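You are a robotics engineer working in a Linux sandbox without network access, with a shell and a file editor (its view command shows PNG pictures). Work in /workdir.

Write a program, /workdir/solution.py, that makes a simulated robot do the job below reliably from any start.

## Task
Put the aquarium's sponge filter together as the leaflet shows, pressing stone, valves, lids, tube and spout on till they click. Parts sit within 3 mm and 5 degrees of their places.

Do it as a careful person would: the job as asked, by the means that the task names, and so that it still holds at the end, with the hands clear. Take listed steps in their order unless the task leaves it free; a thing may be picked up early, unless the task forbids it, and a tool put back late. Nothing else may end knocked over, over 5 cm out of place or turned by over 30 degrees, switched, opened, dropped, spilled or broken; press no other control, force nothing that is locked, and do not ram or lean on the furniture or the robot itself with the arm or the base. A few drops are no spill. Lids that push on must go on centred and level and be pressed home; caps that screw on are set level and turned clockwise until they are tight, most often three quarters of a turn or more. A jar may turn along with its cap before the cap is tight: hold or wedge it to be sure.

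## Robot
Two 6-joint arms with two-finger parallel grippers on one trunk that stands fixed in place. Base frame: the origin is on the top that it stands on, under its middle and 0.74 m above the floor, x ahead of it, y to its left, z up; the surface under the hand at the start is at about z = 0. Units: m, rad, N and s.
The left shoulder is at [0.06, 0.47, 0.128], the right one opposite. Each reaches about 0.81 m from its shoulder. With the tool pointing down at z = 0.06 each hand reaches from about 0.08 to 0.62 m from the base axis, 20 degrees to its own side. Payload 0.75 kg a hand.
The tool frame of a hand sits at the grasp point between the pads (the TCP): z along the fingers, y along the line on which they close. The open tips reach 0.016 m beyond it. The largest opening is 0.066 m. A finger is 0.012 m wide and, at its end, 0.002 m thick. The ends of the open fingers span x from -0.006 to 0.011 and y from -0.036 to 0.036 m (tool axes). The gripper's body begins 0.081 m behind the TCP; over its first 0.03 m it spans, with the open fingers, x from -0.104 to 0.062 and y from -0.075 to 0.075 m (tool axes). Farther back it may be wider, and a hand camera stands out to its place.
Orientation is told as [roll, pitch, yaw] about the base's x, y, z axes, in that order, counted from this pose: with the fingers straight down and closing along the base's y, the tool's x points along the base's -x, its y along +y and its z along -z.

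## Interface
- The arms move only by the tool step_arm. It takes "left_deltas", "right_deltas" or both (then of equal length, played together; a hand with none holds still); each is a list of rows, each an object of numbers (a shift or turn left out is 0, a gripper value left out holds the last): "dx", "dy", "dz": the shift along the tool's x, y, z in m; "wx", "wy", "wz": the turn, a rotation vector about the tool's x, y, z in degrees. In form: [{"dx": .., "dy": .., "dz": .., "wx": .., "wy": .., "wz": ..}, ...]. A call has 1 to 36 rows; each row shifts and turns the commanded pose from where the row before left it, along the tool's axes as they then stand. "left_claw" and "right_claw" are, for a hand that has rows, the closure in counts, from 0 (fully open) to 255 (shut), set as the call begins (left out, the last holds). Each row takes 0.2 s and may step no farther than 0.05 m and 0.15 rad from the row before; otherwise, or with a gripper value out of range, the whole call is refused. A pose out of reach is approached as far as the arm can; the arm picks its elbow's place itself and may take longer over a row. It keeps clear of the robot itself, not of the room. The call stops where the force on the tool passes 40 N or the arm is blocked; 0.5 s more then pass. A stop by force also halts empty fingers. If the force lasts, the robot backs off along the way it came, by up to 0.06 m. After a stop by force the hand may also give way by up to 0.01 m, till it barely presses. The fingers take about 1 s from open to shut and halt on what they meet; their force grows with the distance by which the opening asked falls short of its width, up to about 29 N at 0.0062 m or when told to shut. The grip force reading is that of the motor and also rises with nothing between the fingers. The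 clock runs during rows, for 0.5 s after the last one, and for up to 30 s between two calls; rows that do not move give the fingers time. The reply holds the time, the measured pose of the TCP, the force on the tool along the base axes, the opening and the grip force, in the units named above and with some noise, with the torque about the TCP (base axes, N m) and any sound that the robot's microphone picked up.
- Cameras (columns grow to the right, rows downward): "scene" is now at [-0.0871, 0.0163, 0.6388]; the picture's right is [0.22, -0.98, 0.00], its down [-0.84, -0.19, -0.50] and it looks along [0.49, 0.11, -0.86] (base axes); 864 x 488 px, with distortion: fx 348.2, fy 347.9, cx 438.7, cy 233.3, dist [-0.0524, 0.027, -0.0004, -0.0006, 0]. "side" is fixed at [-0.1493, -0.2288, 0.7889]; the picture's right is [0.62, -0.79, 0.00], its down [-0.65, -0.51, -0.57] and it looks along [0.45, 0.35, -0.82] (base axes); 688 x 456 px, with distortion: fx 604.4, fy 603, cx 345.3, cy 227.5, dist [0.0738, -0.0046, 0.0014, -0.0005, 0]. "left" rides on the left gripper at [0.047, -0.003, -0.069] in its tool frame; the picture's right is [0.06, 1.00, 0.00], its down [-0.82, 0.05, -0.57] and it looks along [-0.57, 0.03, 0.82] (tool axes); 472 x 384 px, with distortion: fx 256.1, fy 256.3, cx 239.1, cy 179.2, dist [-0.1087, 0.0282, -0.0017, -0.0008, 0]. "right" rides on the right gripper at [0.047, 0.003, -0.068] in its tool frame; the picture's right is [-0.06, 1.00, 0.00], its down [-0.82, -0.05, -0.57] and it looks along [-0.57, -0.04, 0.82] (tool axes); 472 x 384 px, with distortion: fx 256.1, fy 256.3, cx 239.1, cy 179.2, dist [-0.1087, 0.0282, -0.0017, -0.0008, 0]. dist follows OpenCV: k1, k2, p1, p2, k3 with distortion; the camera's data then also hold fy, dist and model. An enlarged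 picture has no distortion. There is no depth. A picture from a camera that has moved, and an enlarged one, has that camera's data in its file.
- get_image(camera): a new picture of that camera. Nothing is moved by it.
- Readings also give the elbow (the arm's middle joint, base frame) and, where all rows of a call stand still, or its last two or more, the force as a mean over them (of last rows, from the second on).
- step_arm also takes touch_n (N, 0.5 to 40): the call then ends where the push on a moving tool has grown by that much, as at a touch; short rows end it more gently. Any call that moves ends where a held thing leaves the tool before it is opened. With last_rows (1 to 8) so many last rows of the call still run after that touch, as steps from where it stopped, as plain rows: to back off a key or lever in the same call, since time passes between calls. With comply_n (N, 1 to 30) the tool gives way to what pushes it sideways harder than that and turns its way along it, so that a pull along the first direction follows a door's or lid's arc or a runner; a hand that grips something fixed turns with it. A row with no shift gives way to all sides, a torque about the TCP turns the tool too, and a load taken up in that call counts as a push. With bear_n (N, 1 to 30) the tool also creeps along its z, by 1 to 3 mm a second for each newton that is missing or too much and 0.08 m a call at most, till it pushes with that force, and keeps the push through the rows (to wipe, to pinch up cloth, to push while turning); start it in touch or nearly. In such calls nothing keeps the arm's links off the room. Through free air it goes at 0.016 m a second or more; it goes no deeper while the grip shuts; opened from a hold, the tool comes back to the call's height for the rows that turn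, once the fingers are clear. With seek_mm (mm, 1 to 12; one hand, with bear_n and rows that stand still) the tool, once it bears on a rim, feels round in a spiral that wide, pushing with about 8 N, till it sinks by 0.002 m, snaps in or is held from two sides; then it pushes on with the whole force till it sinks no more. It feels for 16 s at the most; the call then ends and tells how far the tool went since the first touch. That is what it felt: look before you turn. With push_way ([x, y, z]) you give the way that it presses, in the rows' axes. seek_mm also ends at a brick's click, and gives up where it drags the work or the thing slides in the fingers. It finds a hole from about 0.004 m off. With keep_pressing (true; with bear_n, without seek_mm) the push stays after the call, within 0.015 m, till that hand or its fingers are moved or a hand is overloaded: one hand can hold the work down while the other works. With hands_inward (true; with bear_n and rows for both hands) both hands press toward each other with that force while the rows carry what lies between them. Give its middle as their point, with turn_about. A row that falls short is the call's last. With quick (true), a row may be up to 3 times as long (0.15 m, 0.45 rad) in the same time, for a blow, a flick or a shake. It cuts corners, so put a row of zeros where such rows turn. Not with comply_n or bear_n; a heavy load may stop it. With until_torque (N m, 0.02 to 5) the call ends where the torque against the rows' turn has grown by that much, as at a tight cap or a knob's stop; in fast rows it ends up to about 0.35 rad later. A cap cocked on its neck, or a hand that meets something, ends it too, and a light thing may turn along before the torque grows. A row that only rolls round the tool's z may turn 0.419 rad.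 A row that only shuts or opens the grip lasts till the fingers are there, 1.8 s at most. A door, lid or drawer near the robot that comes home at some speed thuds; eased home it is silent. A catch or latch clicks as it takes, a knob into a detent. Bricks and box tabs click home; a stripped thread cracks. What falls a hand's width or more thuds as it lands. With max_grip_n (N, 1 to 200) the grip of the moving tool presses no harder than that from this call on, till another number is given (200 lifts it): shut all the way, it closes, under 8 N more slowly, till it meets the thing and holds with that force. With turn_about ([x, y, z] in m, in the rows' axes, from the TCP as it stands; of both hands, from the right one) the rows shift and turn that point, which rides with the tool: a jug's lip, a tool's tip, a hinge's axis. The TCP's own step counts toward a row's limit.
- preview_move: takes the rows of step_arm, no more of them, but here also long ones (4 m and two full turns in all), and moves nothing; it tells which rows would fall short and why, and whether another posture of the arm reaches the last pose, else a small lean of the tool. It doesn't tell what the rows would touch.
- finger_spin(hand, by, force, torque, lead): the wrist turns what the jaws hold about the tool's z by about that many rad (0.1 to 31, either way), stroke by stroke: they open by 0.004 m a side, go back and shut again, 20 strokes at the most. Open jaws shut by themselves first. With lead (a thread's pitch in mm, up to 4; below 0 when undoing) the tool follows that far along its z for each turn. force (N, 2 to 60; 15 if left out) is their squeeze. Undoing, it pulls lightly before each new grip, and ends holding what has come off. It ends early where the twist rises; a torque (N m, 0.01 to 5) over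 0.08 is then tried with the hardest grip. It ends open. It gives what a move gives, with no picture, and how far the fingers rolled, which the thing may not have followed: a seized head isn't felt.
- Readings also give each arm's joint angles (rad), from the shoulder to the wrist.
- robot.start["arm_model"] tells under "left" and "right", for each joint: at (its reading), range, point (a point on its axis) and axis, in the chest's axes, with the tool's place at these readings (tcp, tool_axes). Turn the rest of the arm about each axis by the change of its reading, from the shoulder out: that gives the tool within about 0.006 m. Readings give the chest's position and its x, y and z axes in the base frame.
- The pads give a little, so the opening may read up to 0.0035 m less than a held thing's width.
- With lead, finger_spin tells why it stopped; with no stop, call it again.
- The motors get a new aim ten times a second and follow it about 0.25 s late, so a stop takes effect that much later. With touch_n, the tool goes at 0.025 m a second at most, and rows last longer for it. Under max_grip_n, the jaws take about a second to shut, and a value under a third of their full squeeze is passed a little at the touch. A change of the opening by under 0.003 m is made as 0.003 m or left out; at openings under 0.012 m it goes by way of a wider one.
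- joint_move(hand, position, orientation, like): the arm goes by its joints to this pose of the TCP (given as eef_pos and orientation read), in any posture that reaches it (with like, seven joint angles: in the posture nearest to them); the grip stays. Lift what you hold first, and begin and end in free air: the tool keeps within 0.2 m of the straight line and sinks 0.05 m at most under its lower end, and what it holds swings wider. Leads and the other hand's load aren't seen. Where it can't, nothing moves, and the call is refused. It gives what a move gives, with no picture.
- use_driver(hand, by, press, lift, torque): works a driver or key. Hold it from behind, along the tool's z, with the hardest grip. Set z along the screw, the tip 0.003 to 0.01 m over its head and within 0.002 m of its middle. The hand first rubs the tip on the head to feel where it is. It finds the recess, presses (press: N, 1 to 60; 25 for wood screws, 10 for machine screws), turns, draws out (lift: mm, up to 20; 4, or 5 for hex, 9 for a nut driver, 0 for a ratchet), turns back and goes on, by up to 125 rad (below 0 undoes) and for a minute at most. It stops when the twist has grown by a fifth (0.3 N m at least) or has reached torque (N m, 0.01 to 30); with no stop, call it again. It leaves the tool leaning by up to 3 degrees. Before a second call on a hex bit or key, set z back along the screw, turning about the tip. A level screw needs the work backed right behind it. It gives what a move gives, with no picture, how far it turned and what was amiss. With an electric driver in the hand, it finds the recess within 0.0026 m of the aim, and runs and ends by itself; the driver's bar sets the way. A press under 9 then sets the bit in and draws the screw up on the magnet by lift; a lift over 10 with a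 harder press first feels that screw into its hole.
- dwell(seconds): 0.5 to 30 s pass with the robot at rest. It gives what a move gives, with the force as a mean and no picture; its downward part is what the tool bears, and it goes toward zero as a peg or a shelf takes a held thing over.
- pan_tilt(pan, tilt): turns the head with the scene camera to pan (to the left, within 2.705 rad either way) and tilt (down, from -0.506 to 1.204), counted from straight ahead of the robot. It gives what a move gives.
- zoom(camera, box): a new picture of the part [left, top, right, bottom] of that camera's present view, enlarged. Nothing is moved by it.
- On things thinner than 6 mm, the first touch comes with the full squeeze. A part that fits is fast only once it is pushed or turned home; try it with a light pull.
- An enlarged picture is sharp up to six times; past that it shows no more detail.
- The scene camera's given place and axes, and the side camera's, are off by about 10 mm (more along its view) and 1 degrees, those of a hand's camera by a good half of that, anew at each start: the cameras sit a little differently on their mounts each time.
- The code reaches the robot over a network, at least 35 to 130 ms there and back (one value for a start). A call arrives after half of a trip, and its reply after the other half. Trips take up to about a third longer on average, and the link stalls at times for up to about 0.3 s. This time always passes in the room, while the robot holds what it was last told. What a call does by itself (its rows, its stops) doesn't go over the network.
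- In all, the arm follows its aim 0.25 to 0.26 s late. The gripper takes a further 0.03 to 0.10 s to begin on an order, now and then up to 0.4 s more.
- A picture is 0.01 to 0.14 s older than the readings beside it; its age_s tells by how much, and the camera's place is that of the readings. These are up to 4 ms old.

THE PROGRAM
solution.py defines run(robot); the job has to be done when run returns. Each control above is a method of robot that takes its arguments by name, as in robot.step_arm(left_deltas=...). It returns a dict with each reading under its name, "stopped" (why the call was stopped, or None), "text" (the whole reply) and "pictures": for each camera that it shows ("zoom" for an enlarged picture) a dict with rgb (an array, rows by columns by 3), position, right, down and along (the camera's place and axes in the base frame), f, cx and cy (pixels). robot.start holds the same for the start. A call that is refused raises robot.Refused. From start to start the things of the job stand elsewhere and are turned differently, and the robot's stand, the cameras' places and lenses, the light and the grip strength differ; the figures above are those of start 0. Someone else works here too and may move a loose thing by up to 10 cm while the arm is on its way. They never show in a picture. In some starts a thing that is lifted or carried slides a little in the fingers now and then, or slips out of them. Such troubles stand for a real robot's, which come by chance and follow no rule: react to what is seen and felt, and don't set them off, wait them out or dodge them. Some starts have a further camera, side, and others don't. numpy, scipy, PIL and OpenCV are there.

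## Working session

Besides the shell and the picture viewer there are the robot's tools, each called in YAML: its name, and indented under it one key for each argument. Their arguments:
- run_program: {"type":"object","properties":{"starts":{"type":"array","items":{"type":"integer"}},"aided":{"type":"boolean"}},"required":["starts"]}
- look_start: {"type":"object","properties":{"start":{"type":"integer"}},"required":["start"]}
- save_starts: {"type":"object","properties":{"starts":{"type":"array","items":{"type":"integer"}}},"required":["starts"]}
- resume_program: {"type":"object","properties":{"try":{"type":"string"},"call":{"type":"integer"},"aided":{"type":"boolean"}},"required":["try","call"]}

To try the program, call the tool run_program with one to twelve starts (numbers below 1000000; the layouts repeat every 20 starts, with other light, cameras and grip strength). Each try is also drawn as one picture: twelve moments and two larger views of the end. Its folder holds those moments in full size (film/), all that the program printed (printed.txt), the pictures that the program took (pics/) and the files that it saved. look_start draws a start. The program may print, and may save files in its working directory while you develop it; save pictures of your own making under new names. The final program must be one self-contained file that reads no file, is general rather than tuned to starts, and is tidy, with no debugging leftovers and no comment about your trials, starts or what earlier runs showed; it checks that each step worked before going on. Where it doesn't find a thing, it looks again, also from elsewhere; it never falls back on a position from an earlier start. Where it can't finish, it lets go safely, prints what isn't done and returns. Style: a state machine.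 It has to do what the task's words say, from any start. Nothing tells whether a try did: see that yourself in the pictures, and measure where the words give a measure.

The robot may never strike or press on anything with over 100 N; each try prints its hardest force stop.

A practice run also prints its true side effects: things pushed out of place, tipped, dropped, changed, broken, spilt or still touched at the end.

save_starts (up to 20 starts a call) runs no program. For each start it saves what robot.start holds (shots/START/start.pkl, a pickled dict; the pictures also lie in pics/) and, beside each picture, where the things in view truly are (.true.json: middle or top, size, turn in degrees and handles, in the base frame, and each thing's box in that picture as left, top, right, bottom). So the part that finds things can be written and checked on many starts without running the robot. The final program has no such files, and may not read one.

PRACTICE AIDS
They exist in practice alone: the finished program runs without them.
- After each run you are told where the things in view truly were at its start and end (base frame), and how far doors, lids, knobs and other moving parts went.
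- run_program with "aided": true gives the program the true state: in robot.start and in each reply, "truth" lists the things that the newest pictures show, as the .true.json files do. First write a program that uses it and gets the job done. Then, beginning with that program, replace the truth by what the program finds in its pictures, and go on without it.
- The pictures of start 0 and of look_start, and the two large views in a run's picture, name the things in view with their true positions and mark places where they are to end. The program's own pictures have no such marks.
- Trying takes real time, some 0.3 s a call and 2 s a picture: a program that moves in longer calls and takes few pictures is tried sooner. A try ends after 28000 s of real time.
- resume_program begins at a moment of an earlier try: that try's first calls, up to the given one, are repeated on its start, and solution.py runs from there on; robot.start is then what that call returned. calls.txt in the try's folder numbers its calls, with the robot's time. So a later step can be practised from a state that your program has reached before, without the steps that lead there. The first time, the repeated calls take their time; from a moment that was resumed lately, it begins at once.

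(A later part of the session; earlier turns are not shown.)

```bash
cd /workdir; cat src/65_plan.py
```

```text
# ---------------------------------------------------------------------------
# Choosing grips
# ---------------------------------------------------------------------------

PINCH = np.array([3.0, 0.0, 10.0]) * MM   # where the pads meet a thing, tool frame
FINGERTIPS = np.array([(-1.0, 0.0, 16.0), (9.0, 0.0, 16.0)]) * MM
YAWS = np.arange(-180, 180, 15) * DEG


class Grip:
    """A way to hold a thing: the hand's heading and lean, by how much its fingers open beyond the
    thing's width (mm), and for a fallen thing the pinch."""

    def __init__(self, hand, kind, yaw, pitch=0.0, room=22, pinch=None):
        self.hand, self.kind, self.yaw, self.pitch, self.pinch = hand, kind, yaw, pitch, pinch or kind.pinch
        self.fallen = self.pinch is not kind.pinch
        self.axes = turn(yaw * UP) @ turn((0, -pitch, 0)) @ TOOL_DOWN
        self.gap, self.score = self.opening(room), 0.0

    def opening(self, room):
        return round(min(self.pinch.width + room * MM, Arm.WIDEST), 3)

    def fills(self, gap):
        """Whether shut fingers that stand so far apart can be holding the thing."""
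        return 0.55 * self.kind.width < gap < self.pinch.width + 3 * MM

    def turned(self, yaw, pitch):
        return Grip(self.hand, self.kind, yaw, pitch, 14, self.pinch)

    def tool(self, pose, height=0.0):
        """The tool's pose so high over the thing, with the fingertips off the ground."""
        tool = frame(carry(pose, self.pinch.point), self.axes) @ frame(-PINCH)
        sunk = carry(pose, self.kind.corners)[:, 2].min() + 1 * MM - carry(tool, FINGERTIPS)[:, 2].min()
        return raised(tool, max(sunk, 0.0) + height)

    def pitch_for(self, pose, tilt=0.0):
        """The least lean at which the thing, taken from this pose, has that tilt."""
        if self.pinch.endwise:
            return self.pitch
        toward = -pose[:2, 2] @ (np.cos(self.yaw), np.sin(self.yaw))
        return min(wrap(self.pitch - np.arctan2(toward, pose[2, 2]) + np.array([tilt, -tilt])), key=abs)

    def crowding(self, pose, terrain):
        """A penalty for little room round the gripper; infinite where there is none."""
        own = gripper_points(self.gap, self.fallen)
        points = carry(self.tool(pose), own)
        room = terrain.clearance(points)
        room = np.where(own[:, 2] < -30 * MM, np.minimum(room, points[:, 2]), room) / MM
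        tight = (1 - room / 20) ** 4
        return 10 * tight.max() + 0.15 * tight.sum() if room.min() >= 0 else np.inf

    def rate(self, pose, terrain, rise):
        """Score the grip on a thing in this pose. False where it lacks reach or room."""
        hand, tool, crowding = self.hand, self.tool(pose), self.crowding(pose, terrain)
        joints = hand.posture(tool) if crowding < np.inf else None
        if joints is None or hand.posture(raised(tool, rise)) is None:
            return False
        reach = np.linalg.norm(hand.kinematics.wrist(raised(tool, 0.05))) / hand.kinematics.span
        rolled = max(0, abs(joints[5]) - 2.6) * 5 + 0.15 * abs(joints[5])
        hidden = hidden_share(self.kind, pose, carry(tool, hand.mount[:3, 3]), terrain.things)
        self.score = -(crowding + 40 * max(0, reach - 0.92) + rolled + 5 * hidden
                       + 3 * (abs(self.pitch) + hand.mishaps_near(tool)))
        return terrain.lift_needed(hand.forearm(joints), 8 * MM) <= 0


def hidden_share(kind, pose, eye, things):
    """How much of the ground round a thing's near side other things hide from the eye."""
    toward = unit((eye - pose[:3, 3]) * (1, 1, 0))
    ring = [turn(angle * UP) @ toward * (kind.radius + 3 * MM) for angle in np.linspace(-1.5, 1.5, 9)]
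    near = [(thing.kind.shape, thing.pose, 0.0) for thing in things
            if thing.kind is not FOOT and np.linalg.norm(thing.middle[:2] - eye[:2]) < 0.1]
    return blocked(near, eye, pose[:3, 3] + ring + 15 * MM * UP).mean()


def ranked(options):
    return sorted(filter(None, options), key=lambda option: -option.score)


def best(options):
    return next(iter(ranked(options)), None)


class Plan:
    """The grip that takes a part, and the grip that leaves it: on its seat, or in a pose on the
    table (`spot`) from which it can be taken better."""

    def __init__(self, part, take, leave, spot=None):
        self.part, self.take, self.leave, self.spot = part, take, leave, spot
        self.score = take.score + leave.score


class Planner:
    """Finds the best next move to bring one loose part to its seat, or away from a part to `shun`."""

    def __init__(self, hands, things, part, step, seat, shun=None):
        self.hands, self.part, self.kind, self.seat, self.shun = hands, part, part.kind, seat, shun
        self.terrain, self.bare = Terrain([thing for thing in things if thing is not part]), Terrain([])
        self.seatings = {hand: self.grips(hand, seat, room=10, rise=step.depth + 12 * MM) for hand in hands}

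    def grips(self, hand, pose, pitch=0.0, room=22, rise=20 * MM):
        """The workable grips on a standing part, the best first. One that has to point has two at most."""
        facing = self.kind.facing
        yaws = YAWS if facing is None else yaw_of(pose) + facing * DEG + np.array([0, np.pi])
        grips = (Grip(hand, self.kind, yaw, pitch, room) for yaw in yaws)
        return ranked(grip for grip in grips if grip.rate(pose, self.terrain, rise))

    def seat_with(self, take, pose):
        """The best plan that seats the part, taken so from this pose; or None."""
        if take.pitch or take.fallen:
            return None
        plans = [Plan(self.part, take, seating) for seating in self.seatings[take.hand]]
        if self.kind.facing is not None:
            heading = take.yaw - yaw_of(pose)
            plans = [plan for plan in plans if np.cos(plan.leave.yaw - yaw_of(self.seat) - heading) > 0]
            for plan in plans:
                plan.score -= 1.0 - np.cos(heading - self.kind.facing * DEG)
        return best(plans)

    def direct(self, pose):
        """The best plan that seats the part from this pose in one go, or None."""
        return best(self.seat_with(take, pose) for hand in self.hands if self.seatings[hand] and stands(pose)
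                    for take in self.grips(hand, pose)[:2])

    def spots(self, giver, radius):
        """Level places, so far open, that the giver and a hand that can seat the part both reach."""
        takers = [hand for hand in self.hands if self.seatings[hand]] or [giver]
        ground = np.array(list(itertools.product(np.arange(0.10, 0.42, 0.01), np.arange(-0.3, 0.45, 0.01), [0.0])))
        cost = np.zeros(len(ground))
        for hands in ([giver], takers):
            reach = np.min([np.linalg.norm((ground - hand.kinematics.pivots[0])[:, :2], axis=1) for hand in hands], 0)
            cost += np.maximum(0, reach - 0.5) * 60 + np.maximum(0, 0.25 - reach) * 60
        for margin, level, penalty in ((10 * MM, 0, 100), (20 * MM, 0, 1), (50 * MM, 30 * MM, 1),
                                       (80 * MM, 90 * MM, 1.5), (110 * MM, 120 * MM, 0.5)):
            cost += penalty * (self.terrain.height(ground, margin + radius) > level)
        cost += 3 * np.linalg.norm(ground - self.seat[:3, 3], axis=1)
        cost += 60 * np.maximum(0, max(0.19, 0.16 + radius) - np.linalg.norm(ground, axis=1))
        cost += 60 * np.maximum(0, 0.08 + radius - ground[:, 0])
        if self.shun:
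            cost += 100 * (np.linalg.norm(ground - self.shun.middle, axis=1) < 0.14)
        cost += 100 * (self.terrain.floor(ground) > 0)
        chosen = []
        for index in np.argsort(cost):
            apart = 0.025 if len(chosen) < 8 else 0.07
            if cost[index] < 100 and len(chosen) < 16 and all(
                    np.linalg.norm(ground[index] - other) > apart for other in chosen):
                chosen.append(ground[index])
        return chosen

    def rests(self, take, pose, tilt=0.0):
        """For each open spot, the plans that put the part, taken so, down there with that tilt."""
        pitch = take.pitch_for(pose, tilt)
        for spot in self.spots(take.hand, self.kind.extent if tilt else self.kind.radius):
            plans = []
            for leave in (take.turned(yaw, pitch) for yaw in YAWS[::2]):
                axes = leave.axes @ take.axes.T @ pose[:3, :3]
                rest = self.kind.resting(axes if tilt else turn(yaw_of(axes) * UP), spot)
                corners = carry(rest, self.kind.corners)
                free = not (self.terrain.height(corners, 8 * MM) > corners[:, 2]).any()
                if free and leave.rate(rest, self.terrain, 0.02 + 0.1 * abs(pitch)):
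                    plans.append(Plan(self.part, take, leave, rest))
            yield ranked(plans)

    def stand_with(self, take, pose, detour=None):
        """The best plan that stands the part, taken so, where a direct plan can take it; or None.
        With a penalty for the `detour`, other places will do too."""
        plans = []
        for options in self.rests(take, pose):
            for plan in options[:1 if self.kind.facing is None else 3]:
                onward = self.direct(plan.spot)
                if onward or detour is not None:
                    plan.score += onward.take.score if onward else -detour
                    plans.append(plan)
        return best(plans)

    def lay_with(self, take, pose):
        """The best plan that lays the part, taken so, where it can be raised; or None."""
        plans = []
        options = ranked(plan for plans in self.rests(take, pose, self.kind.lying.tilt) for plan in plans)
        for plan in options[::len(options) // 40 + 1]:
            onward = best(self.lifts(plan.spot, True, self.kind.lying.pinches[:1], [22]))
            if onward:
                plan.score += onward.score
                plans.append(plan)
        return best(plans)

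    def rest_with(self, take, pose):
        """The best plan that puts the part, taken so, down in any way; or None."""
        return (not take.pinch.endwise and self.stand_with(take, pose, 6)) or self.lay_with(take, pose)

    def lifts(self, pose, raising, pinches, rooms):
        """The workable grips on a fallen part; if `raising`, those that can stand it up."""
        yaws = np.arctan2(pose[1, 2], pose[0, 2]) + np.array([0, np.pi]) if pose[2, 2] > -0.95 else YAWS[::3]
        pitches = np.arange(-48, 61, 6) * DEG
        for hand, yaw, pitch, pinch, room in itertools.product(self.hands, yaws, pitches, pinches, rooms):
            if pinch.endwise and (raising or abs(pose[2, 2]) > 0.4):
                continue
            grip = Grip(hand, self.kind, yaw + pinch.endwise * np.pi / 2, pitch, room, pinch)
            end = grip.pitch_for(pose, 0.0 if raising else self.kind.lying.tilt)
            later = grip.turned(0.0, end).crowding(frame((0.4, 0, 0)), self.bare) if raising else 0.0
            if abs(end) < (75 if raising else 50) * DEG and later < np.inf and grip.rate(
                    pose, self.terrain, 0.02 + 0.1 * abs(pitch)):
                grip.score -= later + 3 * abs(end) + (22 - room) / 5 + 0.5 * pinches.index(pinch)
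                yield grip

    def relay(self):
        """The best plan that moves the part nearer to a pose from which it can be seated; or None."""
        pose, plan = self.part.pose, None
        if stands(pose):
            for pitch, giver in itertools.product(np.array([0, 15, 25, 35]) * DEG, self.hands):
                for take in self.grips(giver, pose, pitch)[:1]:
                    if not plan or plan.score < take.score - 2:
                        plan = best([plan, self.stand_with(take, pose)])
            return plan
        choices = self.kind.lying.pinches, (22, 10)
        plan = best(self.stand_with(take, pose, 6) for take in ranked(self.lifts(pose, True, *choices))[:3])
        if not plan or plan.score < -24:
            plan = best([plan] + [self.lay_with(take, pose) for take in ranked(self.lifts(pose, False, *choices))[:2]])
        return plan
```

```bash
cd /workdir; cat src/90_job.py src/62_finder.py
```

```text
# ---------------------------------------------------------------------------
# The job, as a state machine: each state returns the next
# ---------------------------------------------------------------------------

class Job:
    SETBACKS, SEARCHES, RELAYS = 12, 4, 12   # how many of each a step may take
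    LOOKOUTS = (("left", 0.28, 0.36, -80), ("right", 0.28, -0.22, 80),
                ("left", 0.24, 0.10, 80), ("right", 0.24, -0.02, -80))   # hand, x, y, heading

    def __init__(self, robot):
        self.chart, self.refusal = Chart(), robot.Refused
        self.head = Head(robot, self.chart)
        self.hands = [Worker(robot, side, self.chart) for side in ("left", "right")]
        self.steps = leaflet()
        self.foot = Thing(self.chart, FOOT)
        for kind in [LEAFLET, TRAY, TRAY] + sorted((step.kind for step in self.steps), key=lambda kind: -kind.radius):
            Thing(self.chart, kind)
        self.plan = self.hand = None
        self.clicks = self.setbacks = self.searches = self.relays = self.pushes = 0
        self.regrip = self.threaded = False
        self.written_off = set()   # what the last search did not find
        self.strayed = set()       # parts that were lost, and have not been seen from close by since

    @property
    def step(self):
        return next((step for step in self.steps if not step.done), None)

    @property
    def loose(self):
        return [thing for thing in self.chart.things if not thing.carrier]

    @property
    def missing(self):
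        return {thing for thing in self.loose if not thing.known}

    def planner(self, part, shun=None):
        step = next(step for step in self.steps if step.kind is part.kind and not step.done)
        return Planner(self.hands, self.chart.known, part, step, step.place(self.foot), shun)

    def chart_pegs(self):
        """Note the trays' pegs, which stand under the parts that have not been touched yet."""
        for tray, part in itertools.product(self.chart.known, repeat=2):
            if tray.kind is TRAY and part.kind.peg and stands(part.pose) and Terrain.bears(tray, part.middle):
                tray.pegs[part] = carry(inverse(tray.pose) @ part.pose, part.kind.peg * RING + 10 * MM * UP)

    def clearing(self, part):
        """A plan that moves a neighbour away from a part that cannot be taken; or None."""
        def room(other):
            return np.linalg.norm((other.middle - part.middle)[:2]) - other.kind.extent - part.kind.extent / 2

        others = [other for other in self.loose if other.known and other.kind.lying and other is not part]
        plans = (self.planner(other, part).relay() for other in sorted(others, key=room) if room(other) < 0.06)
        return next(filter(None, plans), None)

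    def run(self):
        state = self.prepare
        while state:
            try:
                state = state()
            except (Setback, self.refusal) as setback:
                print("Setback:", setback)
                self.setbacks += 1
                spare = self.SETBACKS - self.setbacks
                state = self.recover if spare > 0 else self.give_up if spare > -3 else self.report

    def prepare(self):
        """Clear the head's view, and learn how the cameras sit on the hands."""
        for hand in self.hands:
            calibrated = hand.calibrate()
            hand.park()
            if not calibrated:
                hand.calibrate()
        return self.survey

    def survey(self):
        """Chart the table from the head."""
        for hand in self.hands:
            hand.park()
        finder = Finder(self.chart, self.head.overlook())
        finder.verify(self.loose)
        if self.step and self.step.part in self.missing and finder.on_seat(self.step, self.foot):
            return self.judge
        self.strayed |= {thing for thing in self.missing if thing.kind.lying and self.plan}
        finder.complete(self.loose)
        return self.search if self.missing - self.written_off else self.choose

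    def search(self):
        """Look with the hands, from other sides, for what the head did not find."""
        self.written_off = self.missing
        self.searches += 1
        for side, x, y, heading in self.LOOKOUTS:
            hand = self.hands[side == "right"]
            if not hand.load and self.missing:
                yaw = (heading + 40 * (self.searches % 3 - 1)) * DEG
                hand.travel(upright((x, y, 0.28), yaw) @ frame(axes=TOOL_DOWN))
                hand.spread(hand.WIDEST)
                Finder(self.chart, hand.overlook()).complete(self.loose)
                hand.park()
        self.written_off = self.missing
        return self.choose

    def examine(self):
        """Take a close look at a part that has turned up again."""
        part = next(part for part in self.strayed if part.known)
        views = [(*view, hand) for hand in self.hands for view in hand.viewpoints(part)]
        if views:
            _, viewpoint, hand = min(views, key=lambda view: view[0])
            hand.examine(part, viewpoint)
            hand.park()
        self.strayed.remove(part)
        return self.choose

    def choose(self):
        """Plan the next step."""
        step = self.step
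        if step is None:
            return self.report
        parts = [part for part in self.chart.known if part.kind is step.kind and part.carrier is not self.foot]
        if not (parts and self.foot.known):
            self.written_off = set()
            return self.survey if self.searches < self.SEARCHES else self.give_up
        if not self.hand:
            self.chart_pegs()
        if self.hand and self.hand.load:
            planner, hold = self.planner(self.hand.load), self.hand.hold
            self.plan = (not self.regrip and planner.seat_with(*hold)) or planner.rest_with(*hold)
        elif any(part.known for part in self.strayed):
            return self.examine
        else:
            planners = [self.planner(part) for part in ([step.part] if step.part in parts else parts)]
            self.plan = (best(planner.direct(planner.part.pose) for planner in planners)
                         or best(planner.relay() for planner in planners) or self.clearing(planners[0].part))
        if not self.plan:
            raise Setback(f"no way is seen to bring the {step.kind.name}")
        self.hand = self.plan.take.hand
        return self.fetch

    def fetch(self):
        self.threaded = False
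        for hand in self.hands:
            if hand is not self.hand:
                hand.park()
        if not self.hand.load:
            self.hand.pick(self.plan.part, self.plan.take)
            self.regrip = False
        return self.thread if self.plan.spot is None else self.relay

    def relay(self):
        self.relays += 1
        self.hand.set_down(self.plan.spot, self.plan.leave)
        return self.survey if self.relays < self.RELAYS else self.give_up

    def thread(self):
        self.step.part, self.clicks, self.pushes = self.hand.load, self.hand.clicks, 0
        self.hand.approach(self.step, self.foot, self.plan.leave)
        self.regrip = True
        self.hand.thread(self.step, self.foot)
        self.threaded = True
        return self.press

    def press(self):
        if self.hand.clicks == self.clicks:
            self.hand.press_load(self.step, self.foot)
        return self.release

    def release(self):
        self.hand.let_go(self.foot)
        return self.check

    def check(self):
        """See whether the part is home: by its click, or else by where it sits."""
        step, hand, part = self.step, self.hand, self.step.part
        clicked = hand.clicks > self.clicks
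        part.put(step.seated(part), scatter((1, 1, 1.5), (1, 1, 3)), self.foot)
        hand.sight(self.foot, 5 * MM, hand.NUDGE)
        if not hand.sight(part, 12 * MM, Finder.MISFIT) and not clicked:
            part.lose()
            raise Setback(f"the {part.kind.name} is not seen on its seat")
        return self.judge

    def judge(self):
        """Go on to the next step, press again, or take the part off for a new try."""
        step, part = self.step, self.step.part
        height = part.relative[2, 3] - step.seat[2, 3]
        if self.hand.clicks == self.clicks and (step.clicks or height > 2.5 * MM):
            if self.pushes < 2:
                return self.push
            part.put(part.pose, scatter(1.5, 1.0))
            raise Setback(f"the {step.kind.name} does not go home")
        part.put(step.seated(part), scatter(0.5, (0.4, 0.4, 2)), self.foot)
        step.done = True
        self.setbacks = self.searches = self.relays = 0
        for hand in self.hands:
            hand.mishaps = []
        return self.survey

    def push(self):
        self.pushes += 1
        self.hand.press_ledge(self.step, self.foot)
        return self.check

    def recover(self):
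        """After a setback, get clear and look at everything anew."""
        if self.threaded and self.hand.load:
            return self.release
        for hand in self.hands:
            if hand.aim is not None:
                hand.mishaps.append(hand.aim)
                hand.aim = None
            if not hand.parked:
                hand.withdraw()
        return self.check if self.step and self.step.part and self.step.part.carrier is self.foot else self.survey

    def give_up(self):
        """Put what is still held down on a free spot, and get clear."""
        for hand in self.hands:
            if not hand.parked:
                hand.withdraw()
            if hand.load:
                plan = self.planner(hand.load).rest_with(*hand.hold)
                hand.set_down(*((plan.spot, plan.leave) if plan else (hand.origin, hand.grip)))
            hand.park()
        return self.report

    def report(self):
        for step in self.steps:
            if not step.done:
                print("Not done:", step.kind.name)


def run(robot):
    Job(robot).run()


# ---------------------------------------------------------------------------
# Finding things in a picture of the table
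# ---------------------------------------------------------------------------

class Finder:
    """Checks the chart against a picture, and searches it for what the chart lacks: all over, or
    in a close view only about its `focus`."""

    PITCH = 70 * MM
    LOOSE = scatter((12, 12, 0.5), (0.3, 0.3, 8))
    FALLEN = scatter((12, 12, 3), 8)
    MISFIT = scatter((1, 1, 6), (2, 2, 12))   # how a part that is not home may sit on its seat

    def __init__(self, chart, picture, focus=None):
        self.chart, self.picture, self.focus = chart, picture, focus

    def verify(self, things):
        """Strike off those of the things that are plainly no longer where the chart has them."""
        for thing in things:
            if thing.known and self.chart.exposure(thing, self.picture) > 0.6:
                if not self.chart.observe(thing, self.picture, scatter((2, 2, 0.2), (0.2, 0.2, 2)), stale=True):
                    thing.lose()

    def complete(self, things):
        for thing in things:
            if not thing.known:
                self.find(thing)

    def on_seat(self, step, foot):
        """Whether the step's lost part turns out to sit on its seat."""
        part = step.part
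        part.put(raised(step.seat, step.travel / 2), 2 * self.MISFIT, foot)
        fit = self.chart.match(part, self.picture)
        if foot.known and fit.support > 0.6 and fit.pose[2, 3] > step.place(foot)[2, 3] - 6 * MM:
            self.chart.absorb(part, self.picture, fit)
        else:
            part.lose()
        return part.known

    def unexplained(self):
        """A mask of the pixels that no charted thing accounts for."""
        mask = np.ones(self.picture.size[::-1], np.uint8)
        solids = [(thing.kind.shape, thing.pose, 0) for thing in self.chart.known]
        for shape, pose, _ in solids + self.picture.source.own_blockers():
            for lump in shape.lumps:
                pixels = self.picture.project(carry(pose, lump))[0]
                cv2.fillConvexPoly(mask, cv2.convexHull(pixels.round().astype(np.int32)), 0)
        return cv2.erode(mask, np.ones((3, 3), np.uint8))

    def spots(self, kind):
        """Places in view about which such a thing may stand."""
        if self.focus is not None:
            return [self.focus * (1, 1, 0)]
        ahead = np.arange(*((0.36, 0.65) if kind is LEAFLET else (0.03, 0.60)), self.PITCH)
        spots = np.array(list(itertools.product(ahead, np.arange(-0.42, 0.65, self.PITCH), [0.0])))
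        return spots[self.picture.contains(self.picture.project(spots + kind.middle[2] * UP)[0])]

    def matches(self, kind, shape, stances):
        """(score, pose) wherever the shape's edges and paints match what is still unexplained."""
        picture = self.picture
        shrink = max(2, round(kind.grain * picture.focal / (1.2 * picture.eye[2])))
        free = self.unexplained()[::shrink, ::shrink]
        edges, paints = picture.edge_maps(shrink), picture.paint_maps()[:, ::shrink, ::shrink]
        maps = np.where(free, edges, 0.3), np.where(free, paints, 0.5)
        painted = paints[[np.bincount(np.r_[shape.paints, PALE]).argmax()]] * free
        for spot in self.spots(kind):
            pixel, depth = picture.project(spot + carry(stances[0], kind.middle)[2] * UP)
            cell = shrink * depth / picture.focal
            radius = int(0.62 * self.PITCH / cell) + 1
            area = shift_scores(painted, np.array([0]), pixel[None] / shrink, radius).sum() * cell ** 2
            if area < 0.2 * min(kind.radius, self.PITCH) ** 2 and kind is not LEAFLET:
                continue
            for pose in (frame(spot) @ stance for stance in stances):
                middle = carry(pose, kind.middle)
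                for score, shift in best_shifts(shape, pose, picture, (), maps, shrink, radius, 2):
                    moved = picture.on_level(picture.project(middle)[0] + shift, middle[2])
                    yield score, frame(moved - middle) @ pose

    def grounded(self, kind, pose, terrain):
        """The pose moved along the line of sight till it rests on what is under it; or None
        where that place is taken."""
        middle = carry(pose, kind.middle)
        level = terrain.floor(middle[None])[0]
        height = level + carry(kind.resting(pose[:3, :3]), kind.middle)[2]
        place = self.picture.on_level(self.picture.project(middle)[0], height)
        room = 17 * MM if stands(pose) else height + 5 * MM
        taken = level > 0 if kind is TRAY else terrain.height(place, 0.3 * kind.radius) > room
        return None if taken else frame(place - middle) @ pose

    def fits(self, thing, stances, spread, terrain, count):
        """The convincing fits of the thing, starting from the best few matches of the stances."""
        kind, picture, chart = thing.kind, self.picture, self.chart
        shape, guesses, fits = chart.outfit(thing), [], []
        for _, pose in sorted(self.matches(kind, shape, stances), key=lambda match: -match[0])[:50 * count]:
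            pose = self.grounded(kind, pose, terrain) if len(guesses) < count else None
            if pose is not None and all(kind.distance(pose, other) > 5 * kind.grain for other in guesses):
                guesses.append(pose)
        for pose in guesses:
            thing.put(pose, spread)
            if chart.exposure(thing, picture) > 0.5:
                fits.append(refine(shape, pose, pose, chart.expectation(thing, picture)[1], picture,
                                   chart.blockers(thing, picture), np.geomspace(kind.grain / MM, 0.4, 6)))
        thing.lose()
        return [fit for fit in fits if self.convincing(thing, fit)]

    def convincing(self, thing, fit):
        if self.focus is not None:
            return fit.credible and fit.support > 0.52
        doubts = sum(np.linalg.norm(carry(fit.pose, thing.kind.middle) - place) < 15 * MM for place in thing.doubts)
        return fit.credible and fit.tint > 0.5 and fit.support > 0.52 + 0.07 * doubts

    def find(self, thing):
        """Search for the thing standing; failing a clear match, lying too."""
        kind, terrain = thing.kind, Terrain(self.chart.known)
        self.picture.pose = self.picture.source.camera
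        fits = self.fits(thing, kind.stances(), self.LOOSE, terrain, 8)
        if kind.lying and (self.focus is not None or not any(fit.support > 0.62 for fit in fits)):
            fits += self.fits(thing, kind.tumbles(), self.FALLEN, terrain, 16)
            fits += self.fits(thing, kind.stances(), self.FALLEN, terrain, 4)
        for fit in sorted(fits, key=lambda fit: -fit.merit - 0.15 * fit.worst_tint)[:1]:
            pose = upright(fit.pose[:3, 3], yaw_of(fit.pose)) if stands(fit.pose) else fit.pose
            pose = self.grounded(kind, pose, terrain)
            if pose is not None:
                thing.put(pose, self.LOOSE if stands(pose) else self.FALLEN)
                if not self.chart.observe(thing, self.picture):
                    thing.lose()
```

```bash
cd /workdir; cat src/70_worker.py
```

```text
# ---------------------------------------------------------------------------
# What one hand does: fetch, carry, set down, thread on and press home
# ---------------------------------------------------------------------------

class Setback(Exception):
    """A move did not go as planned."""


class Search:
    """Where a hole may lie, given the taps that missed it."""

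    PITCH = 0.2 * MM

    def __init__(self, play):
        line = np.arange(-25, 26) * self.PITCH
        self.spots, self.play = np.stack(np.meshgrid(line, line), axis=-1), play
        self.odds = (1 + (self.spots ** 2).sum(axis=-1) / (1.5 * MM) ** 2) ** -3.0

    def missed(self, spot):
        self.odds *= 1 - 0.85 * np.exp(-(np.linalg.norm(self.spots - spot, axis=-1) / self.play) ** 3)

    def best(self):
        chance = cv2.GaussianBlur(self.odds, (0, 0), 0.7 * self.play / self.PITCH)
        return self.spots[np.unravel_index(chance.argmax(), chance.shape)]


class Worker(Hand):
    SLIP = scatter((2, 0.3, 4), (1, 6, 6))       # how a thing may shift between the pads
    NUDGE = scatter((4, 4, 0.3), (0.2, 0.2, 4))  # and how on the table
    TIP = np.array([4.0, 0.0, 16.0]) * MM
    VANTAGE = 0.19                               # a height of the TCP that clears every loose thing

    def __init__(self, robot, side, chart):
        super().__init__(robot, side, chart)
        self.load = None
        self.grip = self.origin = None   # the grip that took the load, and where that stood
        self.picture = None              # the last one taken
        self.heading = 0.0
        self.parked = False
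        self.aim = None     # the pose that it last set out for
        self.mishaps = []   # such poses at which the present step went wrong

    @property
    def hold(self):
        """The grip that took the load, and how the load would be turned with the hand back in it."""
        return self.grip, frame(axes=self.grip.axes) @ self.load.relative

    # -- moving and looking

    def go(self, path, rest=1):
        if not self.follow(path, rest):
            raise Setback(f"the {self.side} arm was stopped: {self.stopped}")

    def shift(self, pose, stride=0.01):
        """Go straight to a pose nearby, leaning the hand if the reach demands it."""
        joints = self.leaning_posture(pose, carry(pose, self.TIP))
        if joints is None:
            raise Setback(f"a pose is out of the {self.side} arm's reach")
        joints[5] = self.joints[5] + wrap(joints[5] - self.joints[5])
        self.go(self.line(self.joints, joints, stride))

    def travel(self, goal, roam=0.1):
        """Go up, over and down to the pose, clear of everything in the chart."""
        self.aim = goal
        others = [thing for thing in self.chart.known if thing is not self.load]
        charted = Terrain(others)
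        cautions = (Terrain(others, roam), 12 * MM), (charted, 20 * MM), (charted, 10 * MM), (charted, 4 * MM)
        points, end = gripper_points(round(self.gap, 3)), self.leaning_posture(goal, goal[:3, 3])
        if self.load:
            points = np.vstack([points, carry(self.load.relative, self.load.kind.corners)])
        heights = np.arange(max(self.pose[2, 3], goal[2, 3]), 0.42, 0.01) if end is not None else []
        crossing = functools.cache(lambda height, ahead: self.crossing(goal, height, ahead))
        for (terrain, margin), height, ahead in itertools.product(cautions, heights, (-1.0, 0.24)):
            path = crossing(height, ahead)
            bulk = (np.vstack([carry(self.pose_at(joints), points), self.forearm(joints)]) for joints in path)
            if path and all(terrain.lift_needed(part, margin) <= 0 for part in bulk):
                self.parked = False
                return self.go(self.line(self.joints, path[0], 0.02) + path[1:] + self.line(path[-1], end, 0.02), 2)
        raise Setback(f"the {self.side} arm finds no free way")

    def crossing(self, goal, height, ahead):
        """Joint angles along a level way from over the hand to over the goal, which turns the hand
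        no nearer than `ahead` of the robot's mast; none where it is out of reach."""
        start, end = (raised(pose, height - pose[2, 3]) for pose in (self.pose, goal))
        poses = [start, *(frame((ahead - pose[0, 3], 0, 0)) @ pose for pose in (start, end) if pose[0, 3] < ahead), end]
        stations = [self.leaning_posture(pose, pose[:3, 3]) for pose in poses]
        if any(joints is None for joints in stations):
            return []
        return stations[:1] + [joints for leg in zip(stations, stations[1:]) for joints in self.line(*leg, 0.03)]

    def park(self):
        if not self.parked:
            place, yaw = ((0.26, 0.66, 0.28), 35 * DEG) if self.side == "left" else ((0.33, -0.52, 0.28), 0.0)
            self.travel(upright(place, yaw) @ frame(axes=TOOL_DOWN))
            self.parked, self.aim = True, None

    def vantage(self, *tools):
        """A pose back along the fingers from one of the given ones, high enough to clear every
        loose thing; or None."""
        joints = self.first_posture(pose @ frame((0, 0, (self.VANTAGE - pose[2, 3]) / pose[2, 2]))
                                    for tool in tools for pose in self.leanings(tool, tool[:3, 3]))
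        return None if joints is None else self.pose_at(joints)

    def viewpoints(self, part):
        """(penalty, pose) for the poses from which the hand can look down on the part."""
        others = [(thing.kind.shape, thing.pose, 0.0) for thing in self.chart.known if thing is not part]
        for yaw in YAWS[::2]:
            pose = self.vantage(upright(part.middle, yaw) @ frame((-0.03, 0, 0), TOOL_DOWN))
            if pose is not None:
                hidden = blocked(others, carry(pose, self.mount[:3, 3]), part.corners + 3 * MM * UP).mean()
                yield 3 * hidden + pose[2, 2] + 0.02 * abs(yaw) + 0.3 * self.mishaps_near(pose), pose

    def mishaps_near(self, pose):
        return sum(np.linalg.norm(twist_between(pose, mishap) / (0.12, 0.12, 1, 2, 2, 0.5)) < 1
                   for mishap in self.mishaps)

    def sight(self, thing, margin=6 * MM, slack=None):
        self.picture = self.look(thing.corners, margin)
        return self.chart.observe(thing, self.picture, slack)

    def spread(self, gap):
        self.call([{}] * 3, gap=gap)

    def check_load(self, jolt=0.02):
        """Make sure that the thing is still in the fingers, and see how it sits there."""
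        if not self.grip.fills(self.gap):
            raise Setback(f"the {self.load.kind.name} is no longer in the fingers")
        to_origin = lever(self.load.relative[:3, 3] - PINCH)
        slip = to_origin @ self.SLIP @ to_origin.T
        self.chart.loosen(self.load, slip * jolt ** 2)
        if self.sight(self.load, 10 * MM, slip) < 0.56:
            self.sight(self.load, 30 * MM, 9 * slip)

    def examine(self, part, viewpoint):
        """See from close by how a part stands or lies among its neighbours."""
        self.travel(viewpoint)
        self.spread(self.WIDEST)
        for thing in self.chart.known:
            near = np.linalg.norm(thing.middle - part.middle) < thing.kind.extent + part.kind.extent + 30 * MM
            if near and thing is not part and not thing.carrier and thing.kind is not LEAFLET:
                self.sight(thing, 10 * MM)
        place = part.middle
        picture = self.look([place], part.kind.extent + 35 * MM)
        part.lose()
        Finder(self.chart, picture, place).find(part)
        if not part.known:
            part.doubts.append(place)
            raise Setback(f"the {part.kind.name} is not where it seemed to be")

    # -- taking and leaving

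    def pick(self, part, grip):
        kind = part.kind
        above = part.corners[:, 2].max() - carry(grip.tool(part.pose), FINGERTIPS)[:, 2].min() + 6 * MM
        self.aim = grip.tool(part.pose)
        vantage = self.vantage(grip.turned(grip.yaw, np.clip(grip.pitch, 0, 35 * DEG)).tool(part.pose), self.aim)
        if vantage is None:
            raise Setback(f"the {self.side} arm cannot look at the {kind.name}")
        self.travel(vantage)
        self.spread(grip.gap)
        self.find(part, 50 * MM)
        self.travel(grip.tool(part.pose, above), roam=0)
        self.find(part, 15 * MM)
        if kind is STONE and stands(part.pose):
            self.check_top(part)
        self.settle(grip.tool(part.pose, above), sideways=1.5, upward=4)
        self.shift(grip.tool(part.pose, 2 * MM), 0.012)
        self.find(part)
        self.settle(grip.tool(part.pose), PINCH, sideways=1.0, upward=0.8)
        if np.linalg.norm(carry(self.pose, PINCH) - carry(grip.tool(part.pose), PINCH)) > 5 * MM:
            raise Setback(f"the fingers do not get to the {kind.name}")
        self.call([{}] * 5, gap=0.0, max_grip_n=3 if kind.soft else 200)
        if not grip.fills(self.gap):
            raise Setback(f"the fingers missed the {kind.name}")
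        self.load, self.grip, self.origin = part, grip, part.pose
        held = inverse(self.pose) @ part.pose
        squared = unit(held[:3, 2] * ((0, 1, 0) if grip.pinch.endwise else (1, 0, 1)))
        held = swung(held, shortest_turn(held[:3, 2], squared), PINCH)
        held[1, 3] -= carry(held, grip.pinch.point)[1]
        part.put(held, scatter((1.0, 0.3, 1.0), (0.7, 1.0, 2)), self)
        self.shift(raised(self.pose, 24 * MM), 0.008)
        self.check_load()

    def find(self, thing, margin=8 * MM):
        if not self.sight(thing, margin, self.NUDGE if stands(thing.pose) else Finder.FALLEN):
            thing.doubts.append(thing.middle)
            thing.lose()
            raise Setback(f"the {thing.kind.name} is not where it was")

    def check_top(self, stone):
        """The stone looks the same either way up, but for the hole in its underside."""
        top = carry(stone.pose, STONE.height * UP)
        if self.picture.shades([top])[0] < 0.6 * np.median(self.picture.shades(top + 4.5 * MM * RING)):
            stone.put(swung(stone.pose, turn((np.pi, 0, 0)), stone.middle), self.NUDGE)
            raise Setback("the air stone stands on its head")

    def holding(self, place, height=0.0, offset=(0, 0)):
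        """The tool's pose that holds the load so high over a place."""
        back = inverse(self.load.relative)
        if self.load.kind.facing is None:
            yaw = wrap(self.heading - yaw_of(place @ back @ frame(axes=TOOL_DOWN)))
            return place @ upright((*offset, height), yaw) @ back
        return place @ frame((*offset, height)) @ back

    def sink(self, place, point, lowest):
        """Lower a point of the tool straight down till it rests, or is as low as `lowest`."""
        stalls = 0
        while stalls < 2 and not self.stopped:
            before = carry(self.pose, point)[2]
            if before < lowest:
                break
            stride = np.clip((before - lowest - 12 * MM) / 2, 3 * MM, 8 * MM)
            self.bear(self.level_with(place, point, stride), 0.5)
            stalls = stalls + 1 if before - carry(self.pose, point)[2] < 0.25 * stride else 0

    def level_with(self, pose, point, lower=0.0):
        """Joint angles for the pose, moved up or down to the point's present height, or lower."""
        joints = self.solve(raised(pose, carry(self.pose, point)[2] - carry(pose, point)[2] - lower))
        if joints is None:
            raise Setback(f"a pose is out of the {self.side} arm's reach")
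        return joints

    def let_go(self, carrier=None):
        """Stop pushing, open the fingers and rise clear of the thing."""
        self.bear(self.joints, 0, rows=3)
        part, pose = self.load, self.load.pose
        self.spread(self.grip.opening(10))
        self.load = None
        part.put(inverse(carrier.pose) @ pose if carrier else pose, scatter(1.5, 1.5), carrier)
        top = Terrain(self.chart.known).height(part.middle, 4 * MM)
        self.shift(raised(self.pose, top + 12 * MM - carry(self.pose, self.TIP)[2]))

    def withdraw(self):
        """Rise straight up from wherever the hand is, and write off a load that is gone."""
        self.call([{}] * 2)
        if self.load and not self.grip.fills(self.gap):
            self.load.lose()
            self.load = None
        if not self.load and self.shut:
            self.spread(self.gap + 10 * MM)
        self.shift(raised(self.pose, max(0.0, self.VANTAGE - self.pose[2, 3])), 0.012)

    def set_down(self, spot, grip):
        """Put the load down in about this pose, with about this grip."""
        part, kind = self.load, self.load.kind
        middle = carry(spot, kind.middle)

        def tool(height):
            axes = shortest_turn(grip.axes @ part.relative[:3, 2], spot[:3, 2]) @ grip.axes
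            return frame(middle + height * UP, axes) @ frame(-carry(part.relative, kind.middle))

        self.travel(tool(20 * MM), roam=0)
        self.check_load()
        self.settle(tool(10 * MM), part.relative[:3, 3], 2.0, 3.0)
        self.sink(tool(0.0), part.relative[:3, 3], spot[2, 3] - 15 * MM)
        self.let_go()
        axes = shortest_turn(part.pose[:3, 2], spot[:3, 2]) @ part.pose[:3, :3]
        part.put(frame((*part.middle[:2], middle[2]), axes) @ frame(-kind.middle),
                 self.NUDGE if stands(spot) else Finder.FALLEN)
        self.find(part, 15 * MM)

    # -- fitting

    def regard(self, step, foot, margin=5 * MM, jolt=0.02):
        """Look at the seat and at the load."""
        seen = self.sight(foot, margin, self.NUDGE)
        if step.host:
            seen = self.sight(step.host.part, margin + 5 * MM) or seen
        if not seen:
            raise Setback("the foot is not where it was")
        self.check_load(jolt)

    def offset(self, step, foot):
        """Where the load's underside is, from its seat."""
        return carry(inverse(step.place(foot)), self.load.pose[:3, 3])

    def approach(self, step, foot, grip):
        self.heading = grip.yaw
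        top = max(thing.corners[:, 2].max() for thing in self.chart.known if thing.root is foot)
        self.travel(self.holding(step.place(foot), max(step.depth + 20 * MM, top + 12 * MM - step.seat[2, 3])), 0)
        self.regard(step, foot, 15 * MM)
        self.shift(self.holding(step.place(foot), step.depth + 6 * MM))

    def thread(self, step, foot):
        """Bring the load down past each rim on its way to the seat."""
        for rim, play in step.rims:
            place = step.place(foot)
            self.sink(self.holding(place), self.load.relative[:3, 3], place[2, 3] + rim + 9 * MM)
            self.regard(step, foot)
            if self.offset(step, foot)[2] > rim - 3.5 * MM:
                self.enter(step, foot, rim, play)

    def enter(self, step, foot, rim, play):
        """Tap the load down about the middle of a rim till it goes by."""
        search, height, short = Search(play), rim, 3.5 * MM
        for _ in range(16):
            goal = self.holding(step.place(foot), height, search.best())
            self.settle(goal, self.load.relative[:3, 3], 0.6 * play / MM, 0.9, short)
            clicks = self.clicks
            self.jog(self.shoulder_dip(self.joints, short + 2 * MM), loaded=True)
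            self.sink(goal, self.load.relative[:3, 3], step.place(foot)[2, 3] + rim - 4.5 * MM)
            if self.stopped:
                raise Setback(f"the {self.side} arm was stopped: {self.stopped}")
            if self.clicks > clicks or self.offset(step, foot)[2] < rim - 4.5 * MM:
                return
            self.regard(step, foot, jolt=0.12)
            spot = self.offset(step, foot)
            if spot[2] < rim - 3.5 * MM:
                return
            search.missed(spot[:2])
            height = max(rim, spot[2])
            self.jog(self.shoulder_dip(self.joints, -5 * MM), loaded=True)
        raise Setback(f"the {step.kind.name} does not go onto its seat")

    def press(self, pose, point, lowest, forces):
        """Press ever harder, till it clicks or the point gives way to below `lowest`."""
        clicks = self.clicks
        self.sink(pose, point, lowest)
        for force in forces:
            if self.clicks > clicks or self.stopped or carry(self.pose, point)[2] < lowest:
                break
            self.bear(self.level_with(pose, point), force)

    def press_load(self, step, foot):
        place = step.place(foot)
        pose = self.holding(place, 0.0, self.offset(step, foot)[:2])
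        self.press(pose, self.load.relative[:3, 3], place[2, 3] - 7 * MM, step.forces)

    def press_ledge(self, step, foot):
        """Press a part that sits on its seat home with the fingertips."""
        part, kind = step.part, step.kind
        above, wide = kind.height - kind.ledge + 8 * MM, min(kind.width + 10 * MM, self.WIDEST)

        def tool(height=0.0):
            spot = carry(part.pose, (0, 0, kind.ledge)) + height * UP
            return frame(spot, turn(self.heading * UP) @ TOOL_DOWN) @ frame(-self.TIP)

        self.travel(tool(above + 8 * MM), roam=0)
        self.spread(wide)
        self.sight(foot, 15 * MM, self.NUDGE)
        self.sight(part, 12 * MM)
        self.settle(tool(above), self.TIP, 1.0, 2.0)
        self.sink(tool(), self.TIP, carry(tool(7 * MM), self.TIP)[2])
        self.settle(tool(4 * MM), self.TIP, 0.7, 1.0)
        self.call([{}] * 5, gap=kind.straddle)
        self.press(tool(), self.TIP, step.seat[2, 3] + kind.ledge - 8 * MM, step.forces)
        self.bear(self.joints, 0, rows=3)
        if kind.ledge < kind.height - 3 * MM:
            self.spread(self.gap + 10 * MM)
        self.shift(tool(above))
        self.spread(wide)
```

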